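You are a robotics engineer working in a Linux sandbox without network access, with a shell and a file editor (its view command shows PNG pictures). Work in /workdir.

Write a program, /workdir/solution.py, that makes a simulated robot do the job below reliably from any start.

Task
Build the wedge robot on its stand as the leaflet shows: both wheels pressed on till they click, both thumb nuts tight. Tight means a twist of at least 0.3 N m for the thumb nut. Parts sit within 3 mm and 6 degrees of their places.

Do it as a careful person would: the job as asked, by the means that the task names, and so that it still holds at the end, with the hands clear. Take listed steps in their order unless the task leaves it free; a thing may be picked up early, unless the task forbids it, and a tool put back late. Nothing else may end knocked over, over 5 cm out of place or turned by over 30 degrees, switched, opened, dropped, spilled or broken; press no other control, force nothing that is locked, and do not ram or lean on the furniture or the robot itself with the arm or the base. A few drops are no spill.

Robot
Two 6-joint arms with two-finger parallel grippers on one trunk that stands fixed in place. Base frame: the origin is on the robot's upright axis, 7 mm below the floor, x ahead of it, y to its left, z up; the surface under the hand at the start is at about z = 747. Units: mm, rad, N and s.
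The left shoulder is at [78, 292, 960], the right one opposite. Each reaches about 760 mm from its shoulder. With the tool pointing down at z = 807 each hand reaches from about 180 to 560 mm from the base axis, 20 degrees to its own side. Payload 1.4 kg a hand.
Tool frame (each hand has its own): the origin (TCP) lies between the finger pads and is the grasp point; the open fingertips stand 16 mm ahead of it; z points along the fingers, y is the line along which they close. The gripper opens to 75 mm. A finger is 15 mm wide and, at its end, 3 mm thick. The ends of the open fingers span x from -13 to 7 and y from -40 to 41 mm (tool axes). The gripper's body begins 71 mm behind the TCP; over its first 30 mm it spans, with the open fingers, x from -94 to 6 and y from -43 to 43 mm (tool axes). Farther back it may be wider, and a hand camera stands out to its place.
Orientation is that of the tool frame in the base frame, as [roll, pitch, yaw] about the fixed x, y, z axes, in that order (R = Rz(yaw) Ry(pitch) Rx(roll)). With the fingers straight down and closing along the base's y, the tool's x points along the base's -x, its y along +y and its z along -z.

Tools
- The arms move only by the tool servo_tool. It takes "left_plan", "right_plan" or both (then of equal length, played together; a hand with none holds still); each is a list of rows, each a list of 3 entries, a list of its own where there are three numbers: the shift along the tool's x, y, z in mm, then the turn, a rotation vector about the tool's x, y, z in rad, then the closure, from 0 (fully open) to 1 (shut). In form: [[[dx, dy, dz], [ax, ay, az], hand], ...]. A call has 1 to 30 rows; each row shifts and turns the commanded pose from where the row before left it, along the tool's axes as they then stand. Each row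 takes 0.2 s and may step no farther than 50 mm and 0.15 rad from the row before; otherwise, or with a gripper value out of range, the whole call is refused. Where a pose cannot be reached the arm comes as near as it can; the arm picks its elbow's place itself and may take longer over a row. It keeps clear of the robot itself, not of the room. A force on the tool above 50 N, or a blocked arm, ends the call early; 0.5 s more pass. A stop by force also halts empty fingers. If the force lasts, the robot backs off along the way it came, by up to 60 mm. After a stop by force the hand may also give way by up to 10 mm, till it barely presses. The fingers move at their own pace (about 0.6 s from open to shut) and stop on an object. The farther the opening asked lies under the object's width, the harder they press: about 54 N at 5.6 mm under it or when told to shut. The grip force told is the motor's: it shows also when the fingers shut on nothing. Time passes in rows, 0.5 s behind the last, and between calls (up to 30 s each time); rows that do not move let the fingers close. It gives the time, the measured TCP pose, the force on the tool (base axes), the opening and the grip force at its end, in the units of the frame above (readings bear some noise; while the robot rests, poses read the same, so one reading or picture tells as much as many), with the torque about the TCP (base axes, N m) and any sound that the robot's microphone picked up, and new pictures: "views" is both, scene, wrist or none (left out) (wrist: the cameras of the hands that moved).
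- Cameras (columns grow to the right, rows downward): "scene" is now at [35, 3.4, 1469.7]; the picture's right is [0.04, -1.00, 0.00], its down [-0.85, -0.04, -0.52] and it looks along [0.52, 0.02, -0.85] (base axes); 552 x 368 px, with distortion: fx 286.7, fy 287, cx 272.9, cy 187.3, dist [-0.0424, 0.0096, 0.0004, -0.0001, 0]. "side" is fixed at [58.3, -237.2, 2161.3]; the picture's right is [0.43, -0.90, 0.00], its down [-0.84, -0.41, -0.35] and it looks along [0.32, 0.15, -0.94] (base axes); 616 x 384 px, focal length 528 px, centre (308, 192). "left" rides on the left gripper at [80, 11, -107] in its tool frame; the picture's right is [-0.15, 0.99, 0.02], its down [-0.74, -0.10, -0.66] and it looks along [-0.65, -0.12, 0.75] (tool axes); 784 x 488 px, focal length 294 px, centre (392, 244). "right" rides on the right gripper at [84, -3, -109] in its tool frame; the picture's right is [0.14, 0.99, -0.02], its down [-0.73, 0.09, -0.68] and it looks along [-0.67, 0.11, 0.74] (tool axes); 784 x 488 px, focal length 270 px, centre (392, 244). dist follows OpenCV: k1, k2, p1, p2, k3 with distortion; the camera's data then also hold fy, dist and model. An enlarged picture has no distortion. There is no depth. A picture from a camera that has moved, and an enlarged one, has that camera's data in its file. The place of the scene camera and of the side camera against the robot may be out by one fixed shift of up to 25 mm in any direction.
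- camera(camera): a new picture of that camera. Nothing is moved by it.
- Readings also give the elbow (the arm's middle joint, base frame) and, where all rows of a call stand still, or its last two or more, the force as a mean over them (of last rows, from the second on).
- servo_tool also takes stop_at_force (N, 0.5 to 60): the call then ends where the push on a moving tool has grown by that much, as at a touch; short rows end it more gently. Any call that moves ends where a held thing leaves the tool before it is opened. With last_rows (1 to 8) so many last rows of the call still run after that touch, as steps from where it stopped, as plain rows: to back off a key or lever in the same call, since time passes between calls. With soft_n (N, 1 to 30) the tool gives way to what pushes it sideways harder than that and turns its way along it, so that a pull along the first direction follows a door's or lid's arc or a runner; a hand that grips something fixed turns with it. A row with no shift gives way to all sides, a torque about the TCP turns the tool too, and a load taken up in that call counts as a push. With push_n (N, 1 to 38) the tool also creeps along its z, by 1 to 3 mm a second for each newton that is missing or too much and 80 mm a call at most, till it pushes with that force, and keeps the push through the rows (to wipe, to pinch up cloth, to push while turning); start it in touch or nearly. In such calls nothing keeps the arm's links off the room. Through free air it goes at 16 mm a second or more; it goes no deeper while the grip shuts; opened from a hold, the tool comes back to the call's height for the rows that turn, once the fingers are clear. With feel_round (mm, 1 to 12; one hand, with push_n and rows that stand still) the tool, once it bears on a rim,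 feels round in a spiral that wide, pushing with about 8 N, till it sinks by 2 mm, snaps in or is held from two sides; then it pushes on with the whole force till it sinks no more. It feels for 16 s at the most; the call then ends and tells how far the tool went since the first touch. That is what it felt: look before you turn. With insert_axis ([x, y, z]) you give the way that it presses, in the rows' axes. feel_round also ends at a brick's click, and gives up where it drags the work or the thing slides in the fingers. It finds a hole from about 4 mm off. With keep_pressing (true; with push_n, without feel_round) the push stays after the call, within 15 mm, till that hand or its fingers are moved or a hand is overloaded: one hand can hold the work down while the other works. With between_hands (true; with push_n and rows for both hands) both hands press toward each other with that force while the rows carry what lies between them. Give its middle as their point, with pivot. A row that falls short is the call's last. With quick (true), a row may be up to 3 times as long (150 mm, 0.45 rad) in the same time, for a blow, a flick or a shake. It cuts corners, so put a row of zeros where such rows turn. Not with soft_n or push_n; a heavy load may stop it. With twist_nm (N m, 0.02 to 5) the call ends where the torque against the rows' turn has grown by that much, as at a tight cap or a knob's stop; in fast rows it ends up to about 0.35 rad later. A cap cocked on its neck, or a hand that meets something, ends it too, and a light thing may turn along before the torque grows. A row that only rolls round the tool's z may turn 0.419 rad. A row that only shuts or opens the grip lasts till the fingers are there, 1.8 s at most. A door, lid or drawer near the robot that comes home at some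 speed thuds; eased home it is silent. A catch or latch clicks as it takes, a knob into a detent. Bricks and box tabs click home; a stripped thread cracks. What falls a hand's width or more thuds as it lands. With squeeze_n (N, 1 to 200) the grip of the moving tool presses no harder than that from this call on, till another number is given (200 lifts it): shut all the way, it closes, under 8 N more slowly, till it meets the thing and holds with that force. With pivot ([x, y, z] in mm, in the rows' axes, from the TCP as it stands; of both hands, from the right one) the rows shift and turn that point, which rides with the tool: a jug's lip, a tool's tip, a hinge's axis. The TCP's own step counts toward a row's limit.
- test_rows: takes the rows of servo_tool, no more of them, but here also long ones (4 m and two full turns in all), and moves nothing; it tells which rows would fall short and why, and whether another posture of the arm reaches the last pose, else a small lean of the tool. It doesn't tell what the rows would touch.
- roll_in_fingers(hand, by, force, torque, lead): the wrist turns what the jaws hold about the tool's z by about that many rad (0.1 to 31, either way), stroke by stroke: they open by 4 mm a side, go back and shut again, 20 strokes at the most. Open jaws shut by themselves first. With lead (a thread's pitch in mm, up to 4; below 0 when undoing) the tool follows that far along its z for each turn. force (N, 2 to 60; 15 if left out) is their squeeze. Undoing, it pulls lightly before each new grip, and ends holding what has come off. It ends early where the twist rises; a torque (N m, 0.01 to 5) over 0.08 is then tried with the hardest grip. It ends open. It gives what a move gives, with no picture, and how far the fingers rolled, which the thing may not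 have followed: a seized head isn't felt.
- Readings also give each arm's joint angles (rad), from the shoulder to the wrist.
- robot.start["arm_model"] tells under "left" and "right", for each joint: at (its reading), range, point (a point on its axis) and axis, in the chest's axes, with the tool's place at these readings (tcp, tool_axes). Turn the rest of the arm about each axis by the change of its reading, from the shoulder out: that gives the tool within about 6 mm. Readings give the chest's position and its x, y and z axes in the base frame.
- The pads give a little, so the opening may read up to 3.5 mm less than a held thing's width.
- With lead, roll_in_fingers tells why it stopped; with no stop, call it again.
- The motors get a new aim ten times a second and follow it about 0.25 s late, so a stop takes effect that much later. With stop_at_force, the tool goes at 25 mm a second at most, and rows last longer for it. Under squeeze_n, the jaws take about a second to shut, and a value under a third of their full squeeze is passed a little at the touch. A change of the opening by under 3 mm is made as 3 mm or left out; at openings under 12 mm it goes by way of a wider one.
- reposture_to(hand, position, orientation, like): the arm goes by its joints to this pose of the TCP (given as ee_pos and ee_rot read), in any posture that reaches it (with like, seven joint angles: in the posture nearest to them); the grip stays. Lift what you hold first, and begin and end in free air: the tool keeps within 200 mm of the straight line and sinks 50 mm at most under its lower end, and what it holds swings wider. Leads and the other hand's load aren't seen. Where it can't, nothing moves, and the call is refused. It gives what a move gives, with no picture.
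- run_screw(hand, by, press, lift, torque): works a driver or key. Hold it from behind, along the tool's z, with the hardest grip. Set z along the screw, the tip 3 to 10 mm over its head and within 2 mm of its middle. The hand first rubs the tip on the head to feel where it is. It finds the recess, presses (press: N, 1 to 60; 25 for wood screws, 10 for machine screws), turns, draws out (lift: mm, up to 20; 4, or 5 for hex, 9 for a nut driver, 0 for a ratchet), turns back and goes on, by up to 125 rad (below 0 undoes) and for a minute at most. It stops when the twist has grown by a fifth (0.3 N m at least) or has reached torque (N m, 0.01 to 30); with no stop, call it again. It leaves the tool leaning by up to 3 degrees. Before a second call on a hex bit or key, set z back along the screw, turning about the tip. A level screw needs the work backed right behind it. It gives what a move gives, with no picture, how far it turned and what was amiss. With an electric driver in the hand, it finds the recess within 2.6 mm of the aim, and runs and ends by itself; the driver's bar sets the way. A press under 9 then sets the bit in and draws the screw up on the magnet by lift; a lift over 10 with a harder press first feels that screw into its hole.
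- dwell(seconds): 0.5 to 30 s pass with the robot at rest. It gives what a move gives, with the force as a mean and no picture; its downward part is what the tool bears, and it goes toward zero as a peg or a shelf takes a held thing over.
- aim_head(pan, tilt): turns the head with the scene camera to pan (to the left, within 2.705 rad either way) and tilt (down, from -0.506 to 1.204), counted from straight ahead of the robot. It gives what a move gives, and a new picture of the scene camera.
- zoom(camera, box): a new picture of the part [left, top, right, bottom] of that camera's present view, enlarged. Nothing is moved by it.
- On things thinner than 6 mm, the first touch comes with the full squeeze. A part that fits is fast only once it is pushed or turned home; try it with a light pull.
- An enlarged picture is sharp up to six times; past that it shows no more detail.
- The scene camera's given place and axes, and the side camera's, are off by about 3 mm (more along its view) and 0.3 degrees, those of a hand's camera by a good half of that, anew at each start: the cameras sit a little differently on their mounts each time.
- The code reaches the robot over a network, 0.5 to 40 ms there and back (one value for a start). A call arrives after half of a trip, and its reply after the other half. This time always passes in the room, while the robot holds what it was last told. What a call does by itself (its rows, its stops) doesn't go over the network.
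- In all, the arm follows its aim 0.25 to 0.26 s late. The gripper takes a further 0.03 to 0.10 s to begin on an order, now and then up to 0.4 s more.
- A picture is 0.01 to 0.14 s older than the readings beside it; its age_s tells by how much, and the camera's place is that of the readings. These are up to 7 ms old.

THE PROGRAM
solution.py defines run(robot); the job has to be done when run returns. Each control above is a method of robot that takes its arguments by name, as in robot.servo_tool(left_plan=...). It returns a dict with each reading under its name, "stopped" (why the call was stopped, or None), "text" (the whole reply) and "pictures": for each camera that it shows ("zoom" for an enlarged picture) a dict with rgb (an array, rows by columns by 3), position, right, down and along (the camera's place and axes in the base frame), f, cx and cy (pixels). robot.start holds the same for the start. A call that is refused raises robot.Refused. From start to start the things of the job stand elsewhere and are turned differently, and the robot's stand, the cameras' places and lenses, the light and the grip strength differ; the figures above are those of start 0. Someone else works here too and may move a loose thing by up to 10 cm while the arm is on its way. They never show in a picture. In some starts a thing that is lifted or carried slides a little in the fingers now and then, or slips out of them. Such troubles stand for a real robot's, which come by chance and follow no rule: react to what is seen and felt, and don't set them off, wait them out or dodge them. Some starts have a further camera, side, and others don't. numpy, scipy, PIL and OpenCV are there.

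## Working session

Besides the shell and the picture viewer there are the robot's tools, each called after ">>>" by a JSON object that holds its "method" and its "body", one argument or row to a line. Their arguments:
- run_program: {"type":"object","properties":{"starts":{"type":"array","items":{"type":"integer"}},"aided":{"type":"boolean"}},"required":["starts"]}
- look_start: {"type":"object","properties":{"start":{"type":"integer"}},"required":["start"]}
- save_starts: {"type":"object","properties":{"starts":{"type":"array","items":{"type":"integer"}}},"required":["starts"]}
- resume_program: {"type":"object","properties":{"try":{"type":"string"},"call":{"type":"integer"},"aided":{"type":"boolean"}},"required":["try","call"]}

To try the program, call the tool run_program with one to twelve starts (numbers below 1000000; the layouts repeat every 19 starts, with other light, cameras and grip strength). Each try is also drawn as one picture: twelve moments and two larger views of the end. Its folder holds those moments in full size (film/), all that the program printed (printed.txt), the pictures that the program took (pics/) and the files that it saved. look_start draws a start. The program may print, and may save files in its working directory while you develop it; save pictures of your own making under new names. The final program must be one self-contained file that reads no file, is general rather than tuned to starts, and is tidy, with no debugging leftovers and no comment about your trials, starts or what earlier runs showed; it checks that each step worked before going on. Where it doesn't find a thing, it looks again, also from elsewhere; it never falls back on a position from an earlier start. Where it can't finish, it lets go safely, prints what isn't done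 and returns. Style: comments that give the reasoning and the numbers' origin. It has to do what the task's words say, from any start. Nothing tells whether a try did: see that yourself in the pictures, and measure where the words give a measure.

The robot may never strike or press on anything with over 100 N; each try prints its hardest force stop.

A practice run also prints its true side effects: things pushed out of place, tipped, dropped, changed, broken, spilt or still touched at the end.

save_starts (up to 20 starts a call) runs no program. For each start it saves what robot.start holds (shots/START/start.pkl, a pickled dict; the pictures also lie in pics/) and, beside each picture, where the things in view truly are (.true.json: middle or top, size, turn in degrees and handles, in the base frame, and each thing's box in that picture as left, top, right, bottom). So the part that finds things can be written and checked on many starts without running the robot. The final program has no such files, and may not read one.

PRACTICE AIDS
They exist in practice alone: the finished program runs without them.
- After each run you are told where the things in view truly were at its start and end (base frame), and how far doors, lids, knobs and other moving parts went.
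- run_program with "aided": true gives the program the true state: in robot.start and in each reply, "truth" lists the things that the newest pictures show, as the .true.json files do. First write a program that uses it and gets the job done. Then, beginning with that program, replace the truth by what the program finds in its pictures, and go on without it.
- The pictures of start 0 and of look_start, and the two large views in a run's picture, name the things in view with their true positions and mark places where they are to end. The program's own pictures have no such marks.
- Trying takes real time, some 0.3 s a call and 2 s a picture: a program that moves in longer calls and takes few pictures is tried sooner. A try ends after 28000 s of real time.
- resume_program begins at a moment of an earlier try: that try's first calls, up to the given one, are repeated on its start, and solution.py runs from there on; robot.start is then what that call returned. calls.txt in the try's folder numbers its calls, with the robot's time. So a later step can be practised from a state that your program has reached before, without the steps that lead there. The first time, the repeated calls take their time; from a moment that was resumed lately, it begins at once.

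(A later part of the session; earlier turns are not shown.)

View /workdir/tmp/a.png

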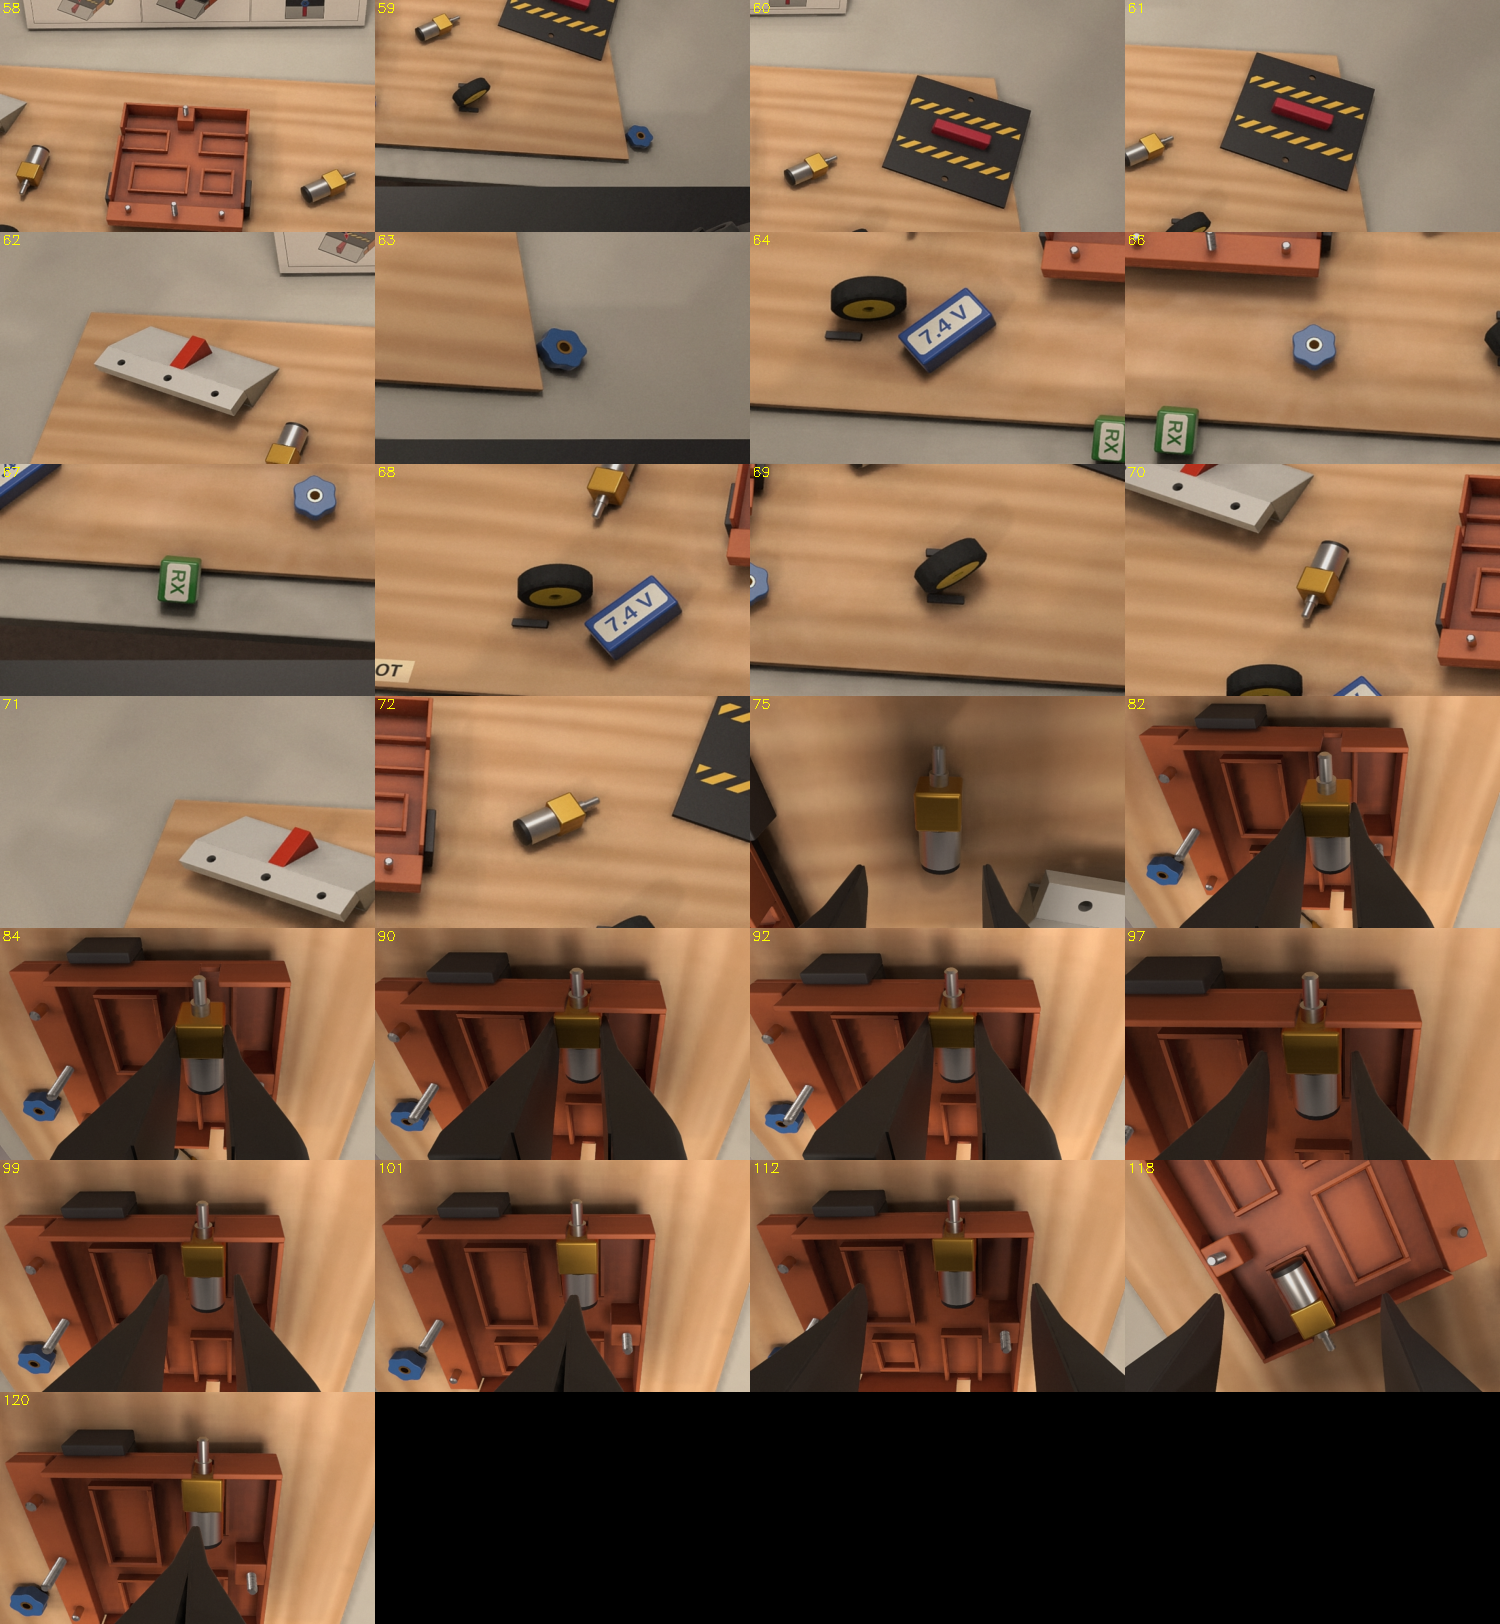

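```bash
cd /workdir && python3 - <<'E'
import cv2,numpy as np
d='runs/045_start447/pics/'
ims=[cv2.resize(cv2.imread(d+f'{n:03d}_zoom.png'),(750,467)) for n in (92,97,118,136,245,260)]
cv2.imwrite('tmp/a.png',np.vstack([np.hstack(ims[i:i+2]) for i in (0,2,4)]))
E
cat src/g_kit.py; sed -n 1,129p src/c_parts.py
```

```text
# --------------------------------------------------------------- the kit

class Grip:
    """The tool's pose in a part's frame, the width between the pads, and how much less it is liked."""

    def __init__(self, T, width, cost):
        self.T, self.width, self.cost = T, width, cost


def grips_from_above(spot, width, yaws, cost=0., leans=range(-30, 51, 5), rest=np.eye(4)):
    """Grips whose fingertips reach down to a spot; a lean above 0 lowers the camera's side."""
    grips = []
    for yaw, lean in product(yaws, leans):
        R = rz(yaw * DEG) @ TOOL_DOWN @ rotv([0, -lean * DEG, 0])
        # The pads' middle lies 10 mm ahead of the TCP, the tips' corners 16.3 mm, and 7 mm to each side.
        low = min((R @ (x, 0, 16.3))[2] for x in (-7, 7))
        T = inv(rest) @ pose(R, apply(rest, spot) - (*(10 * R[:2, 2]), low))
        grips.append(Grip(T, width, cost + (lean / 20) ** 2))
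    return grips


class Kind:
    """A sort of part.

    cue: the colour that gives it away; turns: the turns that leave it the same;
    rests: the ways it can lie, the usual one first; seats: its poses on the chassis;
    out: the direction in which it leaves a seat; entry: how far out it first touches;
    force: the push (N) that seats it; flips: the turns that leave only its outline the same.
    """

    def __init__(self, name, shape, cue, turns, rests, grips, seats, entry, force, out=EZ):
        self.name, self.shape, self.cue, self.turns = name, shape, cue, turns
        self.grips, self.seats, self.entry, self.force, self.out = grips, seats, entry, force, out
        self.rests, self.flips = [np.eye(4)] + rests, [np.eye(4)]
        if name in ('wheel', 'receiver', 'battery'):
            self.flips.append(about(shape.middle, np.pi * np.roll(out, -1)))

    def lying(self, point, yaw, rest):
        """The pose in which it rests on a level, with its middle over a point of that level."""
        T = turn(0, 0, yaw) @ rest @ shift(*-self.shape.middle)
        return shift(*point) @ shift(0, 0, -apply(T, self.shape.corners)[:, 2].min()) @ T

    def misfit(self, seen):
        """How far out, aside and askew a part is, from its pose against its seat."""
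        offset = apply(seen, self.shape.middle) - self.shape.middle
        depth = offset @ self.out
        angle = min(angle_of(seen @ t) for t in self.turns)
        if self.name in ('wheel', 'nut'):
            angle = angle_between(seen[:3, :3] @ self.out, self.out)
        return depth, norm(offset - depth * self.out), angle

    def started(self, seen):
        """Once a part is in, rails or studs hold it within 1 mm, so a few more aside are the camera's error."""
        depth, aside, angle = self.misfit(seen)
        steepest = 14 if self.name == 'motor' else 8
        return -4 < depth < min(self.entry - 2, 8) and aside < 4.5 and angle < steepest * DEG

    def home(self, seen):
        """Well within the task's 3 mm and 6 degrees."""
        depth, _, angle = self.misfit(seen)
        return self.started(seen) and depth < 2 and angle < 5 * DEG

    def yaws(self, rest, step):
        """Yaws so many degrees apart, as far as they differ."""
        alike = sum((rest @ t @ inv(rest))[2, 2] > .99 for t in self.turns)
        return np.arange(0, 360 / alike, step) * DEG


def kit(scale):
    """The leaflet's parts in the leaflet's order. Chassis frame: x to the right, y to the motors, z up."""
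    def grips(spot, width, *more, **options):
        return grips_from_above(scale * np.array(spot), scale * width, *more, **options)

    def seat(x, y, z, yaw=0):
        return pose(rz(yaw * DEG), scale * np.array([x, y, z]))

    def turns(count, axis=EZ):
        return [turn(*(axis * 2 * np.pi * k / count)) for k in range(count)]

    def box(name, cue, long, wide, high, looks, at):
        middle = (0, 0, high / 2)
        both = [grip for options in ({}, overturned) for grip in grips(middle, 2 * wide, [0, 180], **options)
                + grips(middle, 2 * long, [90, 270], long / 50, **options)]
        return Kind(name, labelled_box(scale, long, wide, high, *looks), cue, turns(2), [on_side, on_end, on_top],
                    both, [at], 7 * scale, 12)

    on_side, on_end, on_top = turn(np.pi / 2, 0, 0), turn(0, np.pi / 2, 0), turn(np.pi, 0, 0)
    overturned = dict(rest=on_top, leans=(40, 45, 50))
    return [
        Kind('motor', motor_shape(scale), 'odd', turns(4, EX), [inv(on_end)],
             grips((-13, 0, 1.5), 22, [180]) + grips((-16, 0, 1.5), 22, [180], .3) + grips((-13, 0, 1.5), 22, [0], 1),
             [seat(-66.5, 34, 15, 180), seat(66.5, 34, 15)], 8 * scale, 10),
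        Kind('wheel', wheel_shape(scale), 'dark', turns(24, EX), [on_end, inv(on_end)],
             grips((0, 0, -9), 48, [0, 180]), [seat(-80.5, 34, 15, 180), seat(80.5, 34, 15)], 12 * scale, 2.5, EX),
        box('receiver', 'green', 14, 12, 19, (1.8, (12.57, 7.34), GREEN), seat(40, -16, 4)),
        box('battery', 'blue', 28, 15, 21, (2.3, (24.9, 9.2), BLUE), seat(-22, -16, 4)),
        Kind('ramp', ramp_shape(scale), 'red', turns(1), [turn(-40 * DEG, 0, 0), on_top, on_end],
             grips((0, -41, -12.5), 13.5, [90], leans=range(0, 46, 5))
             + grips((0, -41, -12.5), 13.5, [270], .5, leans=range(-30, 16, 5))
             + grips((0, -20.6, -10.5), 62.2, [0, 180], 1)
             + grips((0, -37.1, -18), 49.7, [0, 180], 1, rest=on_top, leans=range(-40, 51, 10)),
             [seat(0, -63, 28)], 27 * scale, 2.5),
        Kind('plate', plate_shape(scale), 'red', turns(2), [],
             grips((0, 0, 7), 13.3, [0, 180]) + grips((0, 0, 7), 63.4, [90, 270], 4), [seat(0, 0, 28)], 15 * scale, 4),
        Kind('nut', nut_shape(scale), 'blue', turns(6), [on_top, on_side, on_end],
             grips((0, 0, 4), 27, [0]) + grips((0, 0, 11), 27, [0], **overturned),
             [seat(0, -63, 32), seat(0, 63, 32)], 11 * scale, 2),
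    ]


class Part:
    """seat: where it was seen to sit; done: it is also fast there; certain: how it lies needs no further look."""

    def __init__(self, kind, T):
        self.kind, self.shape, self.T = kind, kind.shape, T
        self.seat, self.done, self.certain = None, False, False
        self.looks = []

    @property
    def middle(self):
        return apply(self.T, self.shape.middle)

# ------------------------------------------------------------- the parts

def chassis_shape(scale):
    s = Shape(3.)
    body = dict(radius=.5, stands=True)
    s.box((-70, 70), (-75, 75), (0, 4), radius=.5, weight=.5)
    s.box((-70, 70), (-75, -52.1), (4, 15.8), **body)
    s.box((-67, 67), (72, 75), (4, 27.8), **body)
    s.box((-9, 9), (53.1, 72), (4, 27.7), **body)
    for d in (1, -1):
        for ys, top in (((-50, 28.5), 27.8), ((28.5, 39.5), 9), ((39.5, 75), 27.8)):
            s.box((d * 67, d * 70), ys, (4, top), **body)
        s.box((d * 20, d * 17), (19.4, 48.6), (4, 12), **body)
        for e in (1, -1):
            s.box((d * 20, d * 67), (34 + e * 11.6, 34 + e * 14.6), (4, 12), **body)
        for x, long, wide in ((-22, 28.6, 15.6), (40, 14.6, 12.6)):
            s.box((x + d * long, x + d * (long + 3)), (-19 - wide, -13 + wide), (4, 11), **body)
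            s.box((x - long, x + long), (-16 + d * wide, -16 + d * (wide + 3)), (4, 11), **body)
    for x, y, foot, top in ((48, -63, 16, 27), (-48, -63, 16, 27), (0, -63, 16, 43), (0, 63, 28, 43)):
        s.cylinder(3, foot, top - 1.5, shift(x, y, 0), ends=(), weight=.3 if x else 1)
        s.loop(1.9, top, shift(x, y, 0), 1, MARK)
    return s.finish(scale)


def board_shape(scale):
    s = Shape(4.)
    s.box((-390, 390), (-165, 165), (-9, 0))
    return s.finish(scale)


ALONG_X = pose(np.c_[EY, EZ, EX])


def motor_shape(scale):
    """x runs out along the shaft from the gearbox's face."""
    s = Shape(1.5)
    s.box((-19.9, 0), (-10.95, 10.95), (-10.95, 10.95), radius=1.)
    s.cylinder(11, -42.3, -19.9, ALONG_X, ends=())
    s.cylinder(10.6, -45.6, -42.3, ALONG_X, ends=(-1,), radius=.6, tone=DARK)
    spokes = np.array([rotv(k * np.pi / 20 * EX) @ EY for k in range(40)])
    for x, tone in ((-42.3, DARK), (-19.9, BLUE)):
        s.add(11 * spokes + x * EX, np.cross(EX, spokes), spokes, spokes, EX, MARK, tone=tone, weight=.7)
    s.cylinder(4.5, 0, 6, ALONG_X, ends=(1,), weight=.6)
    s.cylinder(3, 6, 17.9, ALONG_X, ends=(1,), radius=.6)
    return s.finish(scale)


def wheel_shape(scale):
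    """The bore opens toward -x; the dished face looks along +x."""
    s = Shape(1.5)
    s.cylinder(24, -8, 8, ALONG_X, radius=3.4, tone=DARK, weight=.5)
    for end in (-1, 1):
        s.loop(16.27, 8 * end, ALONG_X, end, MARK, tone=YELLOW, weight=2)
    s.loop(4.3, -8, ALONG_X, -1, MARK, weight=.5)
    return s.finish(scale)


def nut_shape(scale):
    s = Shape(1.25)
    upright = np.eye(4)
    lobes = 13.9 + np.cos(np.arange(72) * np.pi / 6)
    s.loop(lobes, 15, upright, 1, CORNER, tone=BLUE)
    s.loop(lobes, 4.8, upright, -1, CORNER, tone=BLUE)
    s.loop(9, 0, upright, -1, CORNER, weight=.5)
    s.loop(4.95, 15.35, upright, 1, MARK, tone=YELLOW, weight=2)
    s.loop(3.3, 15.35, upright, 1, MARK, tone=DARK)
    s.drum(12.8, 4.8, 15, slack=.4)
    s.drum(9, 0, 4.8)
    pair = [(d * x, e * y, z) for d in (1, -1) for e in (1, -1) for z in (4.8, 15)
            for x, y in ((14.8, 1.2), (13.3, 3.5), (11, 5.8))]
    for k in range(3):
        s.solid(apply(turn(0, 0, k * np.pi / 3), pair), .4)
    return s.finish(scale)


def labelled_box(scale, long, wide, high, radius, label, tone):
    s = Shape(1.5)
    s.box((-long, long), (-wide, wide), (0, high), radius=radius, tone=tone)
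    s.patch(np.array([(-1, -1), (1, -1), (1, 1), (-1, 1)]) * label, high, 3., tone=LIGHT)
    return s.finish(scale)


def plate_shape(scale):
    s = Shape(2.)
    s.box((-69.9, 69.9), (-75, 75), (0, 4.2), tone=DARK, weight=.5)
    s.box((-31.7, 31.7), (-6.65, 6.65), (4.2, 20.5), stands=True, tone=RED)
    stripe = np.array([(-56.1, 24.95), (-46.76, 24.95), (-32.3, 39.33), (-41.63, 39.33)])
    for d in (1, -1):
        s.loop(3.7, 4.2, shift(0, d * 63, 0), 1, MARK, weight=.5)
        for k in range(6):
            s.patch(d * (stripe + (18.66 * k, 0)), 4.2, .7, tone=YELLOW)
        s.repeats.append(shift(d * 18.66 * scale, 0, 0))
    return s.finish(scale)


def ramp_shape(scale):
    """The origin is the top of the middle hole."""
    s = Shape(2.)
    s.prism([(-62, -31), (-12.3, -31), (-12, 0), (-62, -30.2)], -70, 70, ALONG_X)
    s.box((-70, 70), (-12, 10.5), (-11.9, 0))
    s.prism([(-51.7, -23.9), (-13.2, -.7), (-13.2, -.5), (-51.7, -.5)], -6.75, 6.75, ALONG_X, tone=RED, weight=1.5)
    for x in (-48, 0, 48):
        s.loop(3.4, 0, shift(x, 0, 0), 1, MARK, tone=DARK, weight=2.5)
    return s.finish(scale)


@lru_cache(None)
def finger_shape(opening):
    """The fingers' outline as the hand's camera sees it, in the tool's frame."""
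    s = Shape(1.5)
    style = dict(radius=1.5, tone=DARK)
    for d in (1, -1):
        tip, knee, root, heel, back, flat_a, flat_b, end_a, end_b = np.array(
            [(6.56, 3.46, 15.3), (6.56, 8.15, -10.9), (6.56, 17.4, -33), (-7.16, 0, 16.3), (-45.3, 1.9, -27),
             (-6.16, 0, 16.3), (5.56, 0, 16.3), (6.56, .9, 16.3), (6.56, 2.56, 16.3)]
        ) * (1, d, 1) + d * opening / 2 * EY
        thin, thick, slope = unit((0, 5 * d, 1)), unit((0, 2.3 * d, 1)), unit((-44, 0, 40))
        s.line(tip, knee, EX, thin, thin, CORNER, **style)
        s.line(knee, root, EX, thick, thick, CORNER, **style)
        s.line(heel, back, slope, -d * EY, slope, CORNER, **style)
        s.line(flat_a, flat_b, EZ, -d * EY, EZ, CORNER, weight=2, **style)
        s.line(end_a, end_b, EZ, EX, EZ, CORNER, weight=3, **style)
        cuts = [[(x, d * (opening / 2 + y), z) for x in (rear, 6.56) for y in (inner, outer)]
                for z, rear, inner, outer in ((16.3, -7.16, 0, 3.46), (-10.9, -31, 1.2, 8.15), (-60, -74, 3, 29))]
        s.solid(cuts[0] + cuts[1], .9)
        s.solid(cuts[1] + cuts[2], .9)
    return s.finish()
```

View /workdir/tmp/a.png

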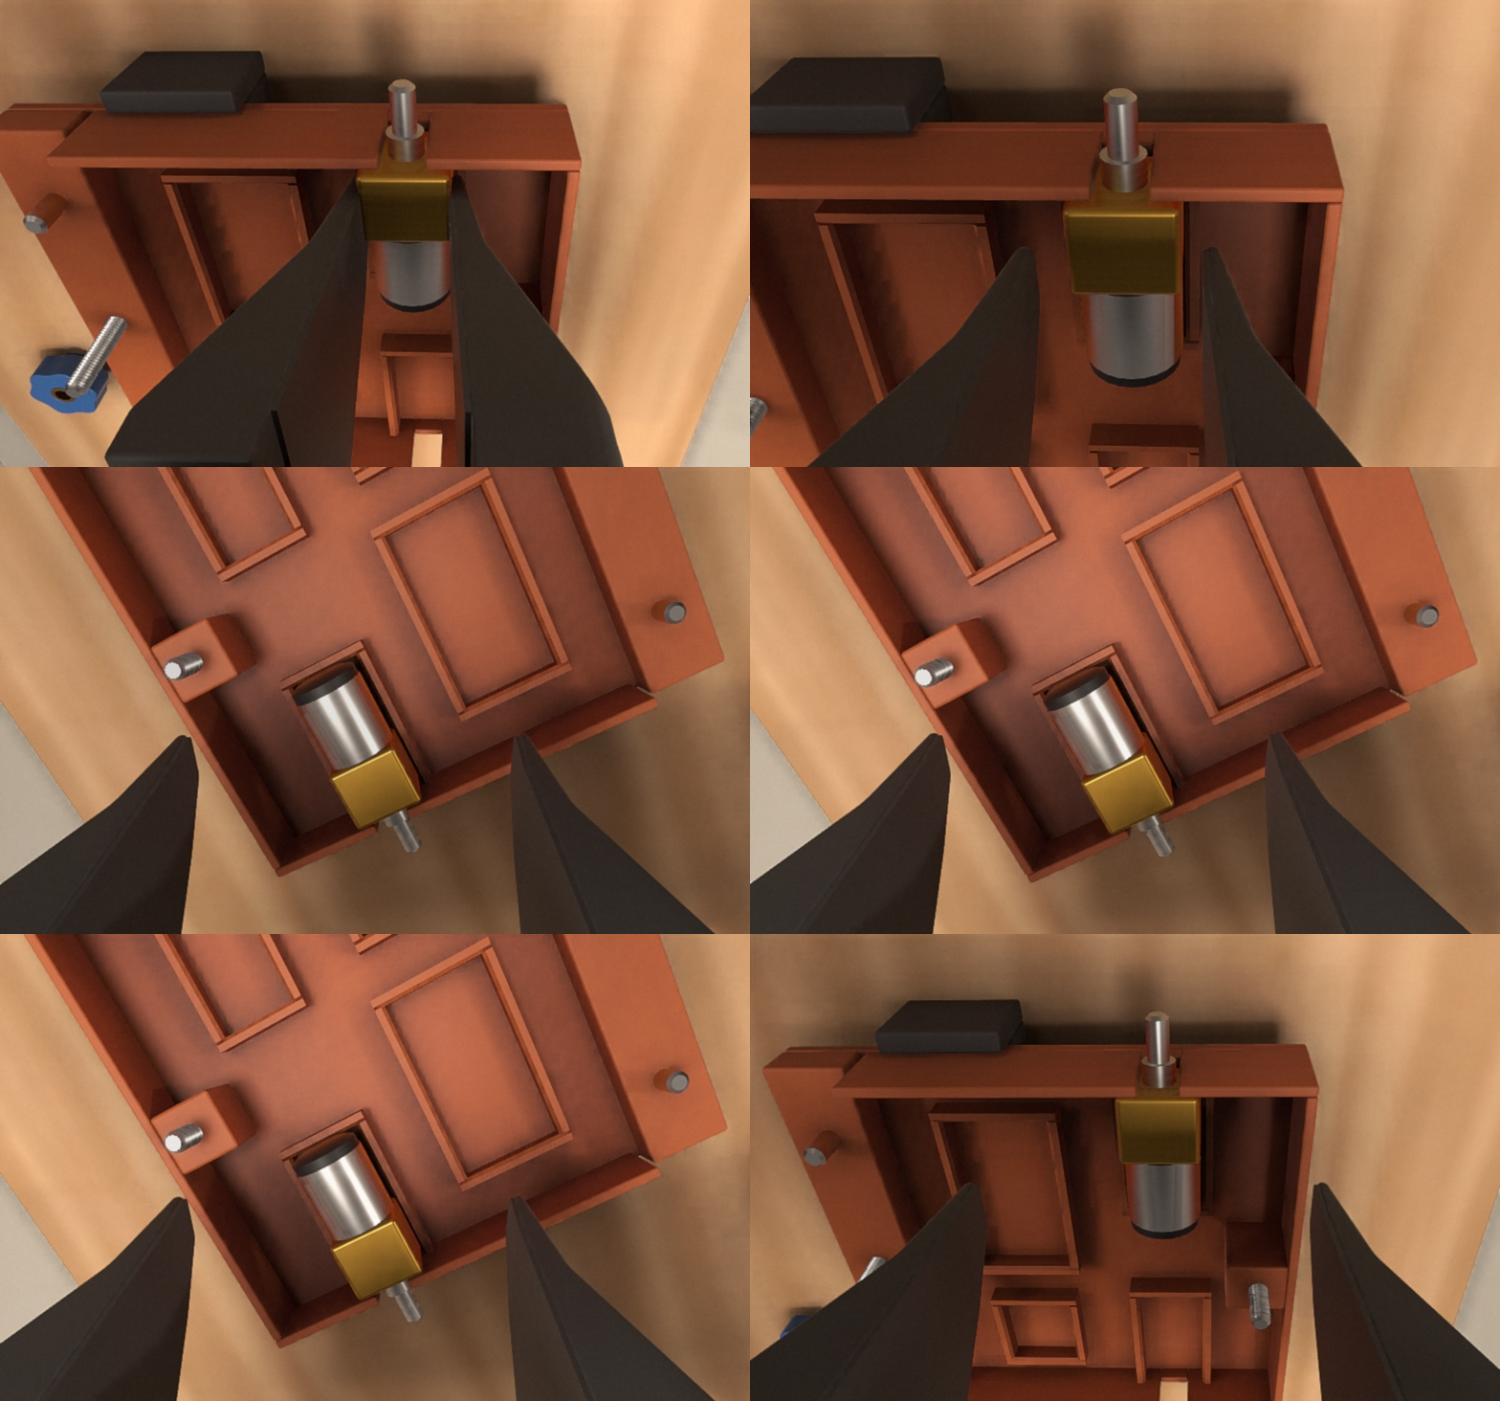

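```bash
cd /workdir && cat tools/lib.py; cat src/d_view.py; cat runs/045_start447/pics/260_zoom.json; cat dev/again2.py dev/again_at.py dev/harness.py
```

```text
import sys,glob,os,pickle,time,json
sys.path.insert(0,'/workdir/tools')
from logv import sheet,ortho
for _f in sorted(glob.glob('/workdir/src/*.py')): exec(compile(open(_f).read(),_f,'exec'))
np.set_printoptions(precision=2,suppress=True,linewidth=170)
def draw(view,items,others=(),up=1,cover=True):
    im=view.rgb.copy()
    if cover:
        cs,_=cv2.findContours(view.covered,cv2.RETR_LIST,cv2.CHAIN_APPROX_NONE); cv2.drawContours(im,cs,-1,(255,0,255),1)
    im=cv2.resize(im,None,fx=up,fy=up,interpolation=cv2.INTER_CUBIC)
    for k,(shape,T) in enumerate(items):
        e=Edges(view,shape,T,list(others)+[x for j,x in enumerate(items) if j!=k])
        if len(e.at)==0: continue
        pl,st=e.search(3); hit=(np.abs(pl)<3*np.hypot(.3,.08*e.zoom)[:,None]).any(1)
        for p,h in zip(e.pixel,hit):
            cv2.circle(im,tuple(np.round(((p+.5)*up-.5)*16).astype(int)),18,(0,255,0) if h else (0,100,255),-1,cv2.LINE_AA,4)
    return im
def six(T):
    s=as_six(T); s[3:]/=DEG; return s
def readpose(state,side): return pose(Rotation.from_euler('xyz',state[side+'_ee_rot']).as_matrix(),state[side+'_ee_pos'])
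def bundle(build,P,free,items,span=1.,iters=3,sig=2.):
    """items: list of [view,T,scale]; refines P and T in place."""
    P0=dict(P)
    for it in range(iters):
        n=len(free); H=np.eye(n)/sig**2; g=np.array([(P0[k]-P[k]) for k in free])/sig**2
        cache={}; sup=[]
        for item in items:
            view,T,s=item[:3]; oth=item[3] if len(item)>3 else ()
            if s not in cache:
                var=[]
                for k in free:
                    m=build({**P,k:P[k]+.002},s); m.solids=[]; var.append(m)
                cache[s]=(build(P,s),var)
            m,var=cache[s]
            F=fit([view],m,T,belief(20,.2),span,oth); item[1]=T=F.T; sup.append(F.support)
            e=Edges(view,m,T,oth)
            if len(e.at)<10: continue
            pl,st=e.search(np.clip(span*np.median(e.zoom),3,45))
            tr=st/(1+(pl/np.maximum(span*e.zoom*.5,.9)[:,None])**2)**2; pk=tr.argmax(1); r=np.arange(len(pk))
            w=tr[r,pk]*e.weight/8/np.hypot(.3,.08*e.zoom)**2; res=pl[r,pk]
            eye=apply(inv(T),view.T[:3,3]); Jp=np.zeros((len(res),n))
            for j,mv in enumerate(var):
                if len(mv.at)!=len(m.at): continue
                at,*_,idx=mv.seen_from(eye); full=np.full((len(m.at),3),np.nan); full[idx]=at
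                d=rowdot((full[e.index]-e.at)/.002,e.slope[:,:3]); Jp[:,j]=np.where(np.abs(d)<10*e.zoom,d,0)
            Jp=np.nan_to_num(Jp); A=e.slope; AA=np.linalg.inv(A.T@(A*w[:,None])+belief(20,.2)); B=Jp.T@(A*w[:,None])
            H+=Jp.T@(Jp*w[:,None])-B@AA@B.T; g+=Jp.T@(w*res)-B@AA@(A.T@(w*res))
        d=np.linalg.solve(H,g)
        for k,x in zip(free,d): P[k]+=1.3*x
    sd=np.sqrt(np.diag(np.linalg.inv(H)))
    print('span',span,'support',np.round(np.percentile(sup,[0,25,50,100]),2),' '.join(f'{k}={P[k]:.2f}'+(f'(±{e:.2f})' if e>.08 else '') for k,e in zip(free,sd)))
    return sup
def load(run):
    run=run if '/' in run else sorted(glob.glob(f'/workdir/runs/{run}*'))[0]
    D=pickle.load(open(run+'/log.pkl','rb')); fs=sorted(glob.glob(run+'/pics/*_zoom.png'),key=lambda f:int(os.path.basename(f).split('_')[0]))
    for v,f in zip(D['views'],fs[len(fs)-len(D['views']):]): v['file']=f
    return D
def view_of(v):
    return View(dict(rgb=cv2.imread(v['file'])[...,::-1],f=v['f'],cx=v['cx'],cy=v['cy']),v['T'])
class FakeRobot:
    class Refused(Exception): pass
    def __init__(s,n): s.start=pickle.load(open(f'/workdir/shots/{n}/start.pkl','rb'))
def plane_img(V,T,xr,yr,res,grid=10,gain=1.):
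    gx=np.arange(xr[0],xr[1],1/res)+.5/res; gy=np.arange(yr[0],yr[1],1/res)+.5/res; X,Y=np.meshgrid(gx,gy)
    im=cv2.remap(V.rgb,V.project(apply(T,np.dstack([X,Y,0*X]))).astype(np.float32),None,cv2.INTER_CUBIC)
    im=np.clip(im*gain,0,255).astype(np.uint8); o=im.copy()
    for k in range(-500,500,grid):
        u=int((k-xr[0])*res);v=int((k-yr[0])*res); cv2.line(o,(u,0),(u,9999),(0,255,255),1); cv2.line(o,(0,v),(9999,v),(0,255,255),1)
    im=cv2.addWeighted(im,.8,o,.2,0)
    for k in range(-500,500,grid):
        u=int((k-xr[0])*res);v=int((k-yr[0])*res); cv2.putText(im,str(k),(u-8,im.shape[0]-4),0,.35,(255,0,0),1); cv2.putText(im,str(k),(2,v+3),0,.35,(255,0,0),1)
    return im
class Fd:
    def bare_round(s,p): return 200
def true_bench(n):
    rig=Rig(FakeRobot(n)); tr={}
    for f in glob.glob(f'/workdir/shots/{n}/pics/*.true.json'):
        x=json.load(open(f))
        for t in (x if isinstance(x,list) else x['things']): tr[t['name'],t['centre'][1]]=t
    if n==4: tr[0]=dict(name='chassis',centre=[436,-8,784],yaw=-92,size=[148],foot_top_z=[763])
    ch=[t for t in tr.values() if 'chassis' in t['name']][0]; s=max(ch['size'])/150
    b=Bench(rig,s,pose(rz(ch['yaw']*DEG),ch['centre'][:2]+[ch['foot_top_z'][0]])); K={k.name:k for k in b.kinds}; K['pack']=K['battery']; rng=np.random.default_rng(n)
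    for t in tr.values():
        k=K.get(t['name'].split()[-1])
        if k: b.parts.append(Part(k,pose(rz((t['yaw']+(rng.choice([90,270]) if k.name=='wheel' else 0))*DEG),t['centre'])@shift(*-k.shape.middle)))
    return b
def built(D,upto=99):
    class R: arms=[]
    b=Bench(R,D['scale'],np.eye(4)); n=0
    for k in b.kinds:
        for s in k.seats:
            if n<upto: p=Part(k,s); b.parts.append(p); b.mark(p,s,True); n+=1
    return b

# ---------------------------------------------------- pictures and fitting

class View:
    """A picture without distortion, and the pose T of its camera."""

    def __init__(self, picture, T=None):
        self.rgb = np.ascontiguousarray(picture['rgb'])
        self.height, self.width = self.rgb.shape[:2]
        self.f = picture['f']
        # The given centre counts from a pixel's corner, arrays from its middle.
        self.centre = np.array([picture['cx'], picture['cy']]) - .5
        self.T = camera_pose(picture) if T is None else T
        self.covered = np.zeros(self.rgb.shape[:2], np.uint8)
        self.blurs = {}

    def blurred(self, sigma):
        if sigma not in self.blurs:
            self.blurs[sigma] = cv2.GaussianBlur(self.rgb.astype(np.float32), (0, 0), sigma)
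        return self.blurs[sigma]

    def pixels(self, local):
        return self.centre + self.f * local[..., :2] / np.maximum(local[..., 2:], 5)

    def project(self, points):
        return self.pixels(apply(inv(self.T), points))

    def ray(self, pixel):
        flat = (np.asarray(pixel, float) - self.centre) / self.f
        return unit(np.concatenate([flat, np.ones(flat.shape[:-1] + (1,))], -1) @ self.T[:3, :3].T)

    def on_level(self, pixel, z):
        ray = self.ray(pixel)
        return self.T[:3, 3] + ray * (z - self.T[2, 3]) / np.minimum(ray[..., 2:], -1e-3)

    def pixels_per_mm(self, point):
        return self.f / max(apply(inv(self.T), point)[2], 20)

    def shows(self, pixels, margin=3):
        u, v = np.round(pixels).astype(int).T
        inside = (u >= margin) & (v >= margin) & (u < self.width - margin) & (v < self.height - margin)
        return inside & (self.covered[v.clip(0, self.height - 1), u.clip(0, self.width - 1)] == 0)

    def colours(self, points):
        """The colours of those of these points that the view shows."""
        pixels = self.project(points)
        u, v = np.round(pixels[self.shows(pixels)]).astype(int).T
        return self.blurred(.8)[v, u]

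    def cover(self, corners, margin=0):
        """Blank out a convex body, with a margin in pixels."""
        hull = cv2.convexHull(np.round(self.project(corners)).clip(-2e4, 2e4).astype(np.int32))
        cv2.fillConvexPoly(self.covered, hull, 1)
        if margin >= 1:
            cv2.polylines(self.covered, [hull], True, 1, int(2 * margin))


def camera_pose(picture):
    axes = np.array([picture['right'], picture['down'], picture['along']], float).T
    return pose(Rotation.from_matrix(axes).as_matrix(), picture['position'])


class Edges:
    """Where a part's edges would lie in a view, with the part at pose T."""

    def __init__(self, view, shape, T, others=()):
        self.view = view
        eye = view.T[:3, 3]
        at, along, out, tone, weight, index = shape.seen_from(apply(inv(T), eye))
        to_camera = inv(view.T) @ T
        local = apply(to_camera, at)
        keep = view.shows(view.pixels(local)) & (local[:, 2] > 20)
        for other, place in others:
            back = inv(place)
            keep[keep] = ~other.hides(apply(back @ T, at[keep]), apply(back, eye))
        self.share = weight[keep].sum() / max(weight.sum(), 1e-9)
        self.at, self.tone, self.index, local = at[keep], tone[keep], index[keep], local[keep]
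        R = to_camera[:3, :3]
        self.pixel = view.pixels(local)
        self.zoom = view.f / local[:, 2]
        run = (view.pixels(local + .01 * along[keep] @ R.T) - self.pixel) * 100
        self.run = unit(run)
        normal = self.run[:, ::-1] * (1, -1)
        outward = rowdot(view.pixels(local + .01 * out[keep] @ R.T) - self.pixel, normal)
        self.normal = normal * np.where(outward < 0, -1, 1)[:, None]
        # An edge that points at the eye crowds its points together; they then count less.
        self.spacing = norm(run, axis=1) * shape.step
        self.weight = weight[keep] * np.minimum(1, norm(run, axis=1) / self.zoom) * shape.step
        pull = np.c_[self.normal, -rowdot(self.normal, local[:, :2]) / local[:, 2]] * self.zoom[:, None] @ R
        self.slope = np.c_[pull, np.cross(self.at, pull)]

    def search(self, span, keep=4):
        """The strongest steps of colour within span pixels across each point: offsets and strengths."""
        stride = 1. if span < 14 else 2.
        image = self.view.blurred(.8 * stride)
        count = int(np.ceil(span / stride)) + 2
        offsets = np.arange(-count, count + 1) * stride
        grid = self.pixel[:, None] + offsets[None, :, None] * self.normal[:, None]
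        aside = (self.run * np.clip(self.spacing / 5, .5, 2)[:, None])[:, None]
        profile = np.mean([cv2.remap(image, (grid + k * aside).astype(np.float32), None, cv2.INTER_LINEAR,
                                     borderMode=cv2.BORDER_REPLICATE) for k in (-2, -1, 0, 1, 2)], axis=0)
        fall = profile[:, :-2] - profile[:, 2:]
        size = norm(fall, axis=2)
        toned = rowdot(fall, self.tone[:, None])
        strength = np.where(self.tone.any(1)[:, None], np.minimum(size, 2.5 * toned), size)
        before, mid, after = strength[:, :-2], strength[:, 1:-1], strength[:, 2:]
        contrast = mid / (profile[:, 2:-2].max(2) + 30)
        # 4 % is what grain and wood figure reach; from 20 % on an edge is beyond doubt.
        score = np.where((mid >= before) & (mid > after), np.clip((contrast - .04) / .16, 0, 1.5), 0)
        place = offsets[2:-2] + stride * .5 * (after - before) / np.maximum(2 * mid - before - after, 1e-6)
        best = np.argsort(-score, axis=1)[:, :keep]
        score = np.take_along_axis(score, best, 1)
        mid = np.take_along_axis(mid, best, 1) * (score > 0)
        place = np.where(score > 0, np.take_along_axis(place, best, 1), 1e3)
        # Sharpening puts a faint echo some three pixels beside each strong edge.
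        beside = np.abs(place[:, :, None] - place[:, None]) < 5 * stride
        echo = (beside & (mid[:, :, None] < .3 * mid[:, None])).any(2)
        return np.where(echo, 1e3, place), np.sqrt(np.minimum(score, 1)) * ~echo


class Fit:
    """A fitted pose, the share of its edges that were found, and how much edge (mm) was in view."""

    def __init__(self, T, support=0., length=0.):
        self.T, self.support, self.length = T, support, length
        # The less edge is in view, the more of it can fit by chance.
        self.merit = support - 15 / max(length, 15)


def best_of(fits):
    return max(fits, key=lambda found: found.merit)


def belief(mm, rad, frame=np.eye(4)):
    """Information on a small move of a part, from spreads along the axes of a frame given in the part's."""
    R, p = frame[:3, :3], frame[:3, 3]
    change = np.zeros((6, 6))
    change[:3, :3] = change[3:, 3:] = R.T
    change[:3, 3:] = R.T @ np.cross(p, np.eye(3))
    spread = np.r_[np.broadcast_to(mm, 3), np.broadcast_to(rad, 3)]
    return change.T @ np.diag(spread ** -2.) @ change


def fit(views, shape, T, prior, span=3., others=(), expected=None):
    """Move a part from T till its edges lie on the views'. They are sought within span mm."""
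    expected = T if expected is None else expected
    while True:
        last = span < .45
        slopes, places, strengths, weights, widths, errors = [], [], [], [], [], []
        for view in views:
            edges = Edges(view, shape, T, others)
            if len(edges.at) < 3:
                continue
            place, strength = edges.search(np.clip(span * np.median(edges.zoom), 3, 45))
            slopes.append(edges.slope)
            places.append(place)
            strengths.append(strength)
            weights.append(edges.weight)
            widths.append(np.maximum(span * edges.zoom * .5, .9))
            # An edge is good to 0.3 pixel and 0.08 mm of model, and errs alike over some 8 mm.
            errors.append(np.hypot(.3, .08 * edges.zoom))
        if not slopes:
            return Fit(T)
        slope, place, strength, weight, width, error = (
            np.concatenate(x) for x in (slopes, places, strengths, weights, widths, errors))
        off = -as_six(inv(T) @ expected)
        move, rows = np.zeros(6), np.arange(len(place))
        for narrowing in (1.5, 1.2, 1, .85, .7, .7):
            miss = place - (slope @ move)[:, None]
            trust = strength / (1 + (miss / (width[:, None] * narrowing)) ** 2) ** 2
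            pick = trust.argmax(1)
            w = trust[rows, pick] * weight / 8 / error ** 2
            information = prior + slope.T @ (slope * w[:, None])
            move = np.linalg.solve(information, slope.T @ (w * place[rows, pick]) - prior @ off)
        T = T @ as_pose(move)
        if last:
            hit = np.abs(place - (slope @ move)[:, None]) < 3 * error[:, None]
            length = weight.sum()
            support = (weight * (hit * np.minimum(1, 2 * strength)).max(1)).sum() / length
            return Fit(T, support, length / len(views))
        span *= .55


class Matcher:
    """Slides a part's edges over a coarse copy of a view, to come within fit's span."""

    def __init__(self, view, point, grain):
        self.view = view
        self.cell = max(1., grain * view.pixels_per_mm(point))
        size = (int(view.width / self.cell), int(view.height / self.cell))
        self.factor = np.array(size) / (view.width, view.height)
        small = cv2.GaussianBlur(cv2.resize(view.rgb, size, interpolation=cv2.INTER_AREA).astype(np.float32),
                                 (0, 0), .6)
        level = small.max(2, keepdims=True) + 30
        self.du, self.dv = (cv2.Sobel(small, cv2.CV_32F, a, 1 - a) / (4 * level) for a in (1, 0))
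        self.blank = cv2.resize(view.covered, size, interpolation=cv2.INTER_NEAREST) > 0
        self.maps = {}

    def response(self, tone, sector):
        key = (tone, sector if any(tone) else sector % 8)
        if key not in self.maps:
            c, s = np.cos(sector * np.pi / 8), np.sin(sector * np.pi / 8)
            across, along = -(c * self.du + s * self.dv), c * self.dv - s * self.du
            if any(tone):
                strength = across @ np.array(tone) - np.abs(along @ np.array(tone))
            else:
                strength = norm(across, axis=2) - 1.5 * norm(along, axis=2)
            strength = np.maximum(strength, 0).astype(np.float32)
            strength = strength / (strength + .12)
            strength[self.blank] = .15
            self.maps[key] = np.pad(cv2.GaussianBlur(strength, (0, 0), .7), 1, constant_values=.15)
        return self.maps[key]

    def slide(self, shape, T, span, others=(), level=False):
        """The best score within span mm across the view, and the pose for it (at T's height if level)."""
        view = self.view
        edges = Edges(view, shape, T, others)
        if len(edges.at) < 8:
            return 0., T
        middle = apply(T, shape.middle)
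        count = int(np.ceil(span * view.pixels_per_mm(middle) / self.cell))
        steps = np.arange(-count, count + 1)
        some = slice(None, None, 1 + len(edges.at) // 350)
        cells = np.round((edges.pixel[some] + .5) * self.factor + .5).astype(int)
        sectors = np.round(heading(edges.normal[some].T) * 8 / np.pi).astype(int) % 16
        weight = edges.weight[some]
        kinds, kind = np.unique(np.c_[edges.tone[some], sectors], axis=0, return_inverse=True)
        total = np.zeros((len(steps), len(steps)))
        for k, row in enumerate(kinds):
            response = self.response(tuple(row[:3]), int(row[3]))
            these = kind.ravel() == k
            u = (cells[these, 0, None] + steps).clip(0, response.shape[1] - 1)
            v = (cells[these, 1, None] + steps).clip(0, response.shape[0] - 1)
            total += np.tensordot(weight[these], response[v[:, :, None], u[:, None, :]], 1)
        v, u = np.unravel_index(total.argmax(), total.shape)
        pixel = view.project(middle) + steps[[u, v]] / self.factor
        eye = view.T[:3, 3]
        if level:
            moved = shift(*(view.on_level(pixel, middle[2]) - middle)) @ T
        else:
            moved = shift(*eye) @ pose(between(middle - eye, view.ray(pixel))) @ shift(*-eye) @ T
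        return total.max() / weight.sum(), moved


def seek(view, shape, guesses, prior, span, others=(), level=False, grain=1.2, tries=3):
    """Fit the most promising of several rough poses, each first slid by up to span mm."""
    matcher = Matcher(view, apply(guesses[0], shape.middle), grain)
    slid = sorted((matcher.slide(shape, T, span, others, level) for T in guesses), key=lambda s: -s[0])
    found = best_of(fit([view], shape, T, prior, 2.5 * grain, others) for _, T in slid[:tries])
    # A fit to a repeating pattern can be one repeat out.
    return best_of([found] + [fit([view], shape, found.T @ step, prior, 2.5, others) for step in shape.repeats])

{"position": [456.5, 164.9, 949.4], "right": [0.9994, -0.0336, -0.0008], "down": [-0.0253, -0.768, 0.64], "along": [-0.0221, -0.6396, -0.7684], "f": 679.7, "cx": 456.9, "cy": 297.3, "age_s": 0.049}# resume a clean run after trouble with the n-th job: AGAIN = {start: (survey run, call, jobs done, side)}
def run(robot):
    try:
        name,call,done,side=AGAIN[start_no()]; D=pickle.load(open(f'/workdir/runs/{name}/log.pkl','rb')); BASE[0]=call
        class F: start=D['start']
        rig=Rig(F); rig.robot=robot; rig.aim_head(0,1.05)
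        for a,d in zip(rig.arms,D['arms']): a.__dict__.update(d); a.aim=a.read; a.closure=1-min(a.width,75)/75
        v=[v for v in D['views'] if v['camera']=='scene' and v['n']>50][0]
        rig.scene_fix=v['T']@inv(camera_pose(rig.lenses['scene']))
        s=D['scale']; b=Bench(rig,s,D['board']@shift(0,10*s,20*s)); name_shapes(b); BENCH.append(b); K={k.name:k for k in b.kinds}
        jobs=[(k,seat) for k in b.kinds for seat in k.seats]
        for k,seat in jobs[:done]: p=Part(k,b.place@seat); p.certain=True; b.parts.append(p); b.mark(p,seat,True)
        k,seat=jobs[done]; P=Part(k,b.place@seat@shift(0,0,-8)); P.certain=True; b.parts.append(P)
        B=Builder(b); B.fetcher.finder.from_head(b.kinds); first=[1]
        def step(*job):
            if first: first.pop(); raise Trouble('start')
            B.mount(*job)
        print(B.insist(step,k,seat)); b.park()
    except (Exception,Halt): say(traceback.format_exc()[-700:]); _print('CRASH',traceback.format_exc()[-200:])
    finally: save(scale=D['scale'],place=b.place,parts=[(p.kind.name,p.T,p.seat,p.done) for p in b.parts])
AGAIN={111:('043_start111',167,2,'right')}; LIMIT[:]=[260,1500]

# ---- development harness (never part of the final file)
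import pickle, time, os, traceback
np.set_printoptions(precision=2,suppress=True,linewidth=220)
LOG=[]; TAG=['']; VIEWS=[]; BASE=[0]; TRUTH={}
_logf=open('dev.txt','w',buffering=1)
import builtins
def say(*a): builtins.print(f'[{len(LOG)+BASE[0]}]',*[round(float(x),2) if isinstance(x,float) else x for x in a],file=_logf)
def six(T):
    s=as_six(T); s[3:]/=DEG; return s
_call=Rig.call
T_START=time.time(); LIMIT=[400,600]
class Halt(BaseException): pass
def _logged(self,name,**k):
    if len(LOG)>LIMIT[0] or time.time()-T_START>LIMIT[1]: say('HALT'); raise Halt()
    r=_call(self,name,**k)
    LOG.append(dict(name=name,tag=TAG[0],args=k,state={a:b for a,b in self.state.items() if a not in('pictures','text','truth')},truth=r.get('truth'),text=r['text'],aim={a.side:a.aim.copy() for a in self.arms},tool={a.side:a.tool for a in self.arms}))
    if r['stopped']: say('STOP',name,r['stopped'])
    if name!='zoom':
        for l in r['text'].split('\n'):
            if l and not l.startswith(('t:','left_','right_','chest','head pan','left joints','right joints')): say('   TEXT',l[:250])
    return r
Rig.call=_logged
_picture=Rig.picture
def _pic(self,camera,T,point,radius):
    v=_picture(self,camera,T,point,radius)
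    VIEWS.append(dict(n=len(LOG)+BASE[0],tag=TAG[0],camera=camera,T=T.copy(),f=v.f,cx=v.centre[0]+.5,cy=v.centre[1]+.5,tool={a.side:a.tool for a in self.arms},width={a.side:a.width for a in self.arms},mount={a.side:a.mount for a in self.arms},truth=LOG[-1]['truth'],fits=[]))
    v.log=VIEWS[-1]
    return v
Rig.picture=_pic
_fit=fit
def fit(views,shape,T,*a,**k):
    F=_fit(views,shape,T,*a,**k)
    for v in views:
        if hasattr(v,'log'): v.log['fits'].append((getattr(shape,'name','chassis' if len(shape.at)>500 else '?'),inv(v.T)@F.T,F.support,F.length))
    return F
def save(**k): pickle.dump(dict(log=LOG,views=VIEWS,**k),open('log.pkl','wb'))
def name_shapes(bench):
    bench.chassis.name='chassis'
    for k in bench.kinds: k.shape.name=k.name
def setup(robot):
    rig=Rig(robot); rig.first=robot.start; t=time.time()
    for a in rig.arms: a.swing_to(park_pose(a))
    rig.aim_head(0,1.05)
    cal=Calibration(rig,find_chassis(rig)); say('rough',six(cal.rough)); cal.run()
    say('scale',round(cal.scale*100,2),'place',six(cal.place),'time',time.time()-t,'scenefix',apply(rig.scene_fix,cal.place[:3,3])-cal.place[:3,3],six(rig.scene_fix)[3:])
    for a in rig.arms: say(a.side,a.errors/DEG)
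    say(np.array([l[3].support for l in cal.looks]),np.sqrt((cal.misses(cal.values)**2).mean(0))/[1,1,1,DEG,DEG,DEG])
    bench=Bench(rig,cal.scale,cal.place); name_shapes(bench)
    return bench
def checkpoint(bench,label):
    rig=bench.rig; n=len(LOG)+BASE[0]; say('CHECKPOINT',label,n)
    pickle.dump(dict(n=n,t=rig.state['t'],first=rig.first,lenses=rig.lenses,fix=rig.scene_fix,scale=bench.scale,place=bench.place,state=rig.state,
      parts=[(p.kind.name,p.T,None if p.seat is None else [i for i,s in enumerate(p.kind.seats) if s is p.seat][0]) for p in bench.parts],
      arms=[dict(errors=a.errors,mount=a.mount,aim=a.aim,closure=a.closure,hold=a.hold,held=None if a.held is None else bench.parts.index(a.held)) for a in rig.arms]),open(f'cp_{n}.pkl','wb'))
def restore(robot,path):
    D=pickle.load(open(path,'rb')); BASE[0]=D['n']
    class F: start=D['first']
    rig=Rig(F); rig.first=D['first']; rig.robot=robot; rig.state=robot.start if 'left_ee_pos' in robot.start else D['state']; rig.lenses=D['lenses']; rig.scene_fix=D['fix']
    bench=Bench(rig,D['scale'],D['place']); name_shapes(bench); K={k.name:k for k in bench.kinds}
    for name,T,seat in D['parts']:
        p=Part(K[name],T); p.seat=None if seat is None else K[name].seats[seat]; bench.parts.append(p)
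    for a,d in zip(rig.arms,D['arms']):
        a.__dict__.update(d); a.held=None if d['held'] is None else bench.parts[d['held']]
    return bench
def truth_parts(bench):
    bench.rig.look(); K={k.name:k for k in bench.kinds}; K['pack']=K['battery']
    for t in {(t['name'],round(t['centre'][1]/10)):t for e in LOG for t in e['truth'] or []}.values():
        k=K.get(t['name'].split()[-1])
        if 'chassis' in t['name']: say('true chassis',t['centre'],t['yaw'],t['foot_top_z'])
        if not k: continue
        yaws={'motor':(0,180),'wheel':(90,270),'ramp':(0,180)}.get(k.name,(0,))
        G=[pose(rz((t['yaw']+y)*DEG),t['centre'])@shift(*-k.shape.middle) for y in yaws]
        if len(G)>1:
            V=bench.rig.look(np.array(t['centre']),60); Fs=[seek(V,k.shape,[g],belief(4,.02),12,level=True) for g in G]; say(k.name,t['yaw'],[round(f.support,2) for f in Fs]); G=[G[np.argmax([f.support for f in Fs])]]
        bench.parts.append(Part(k,G[0]))
```

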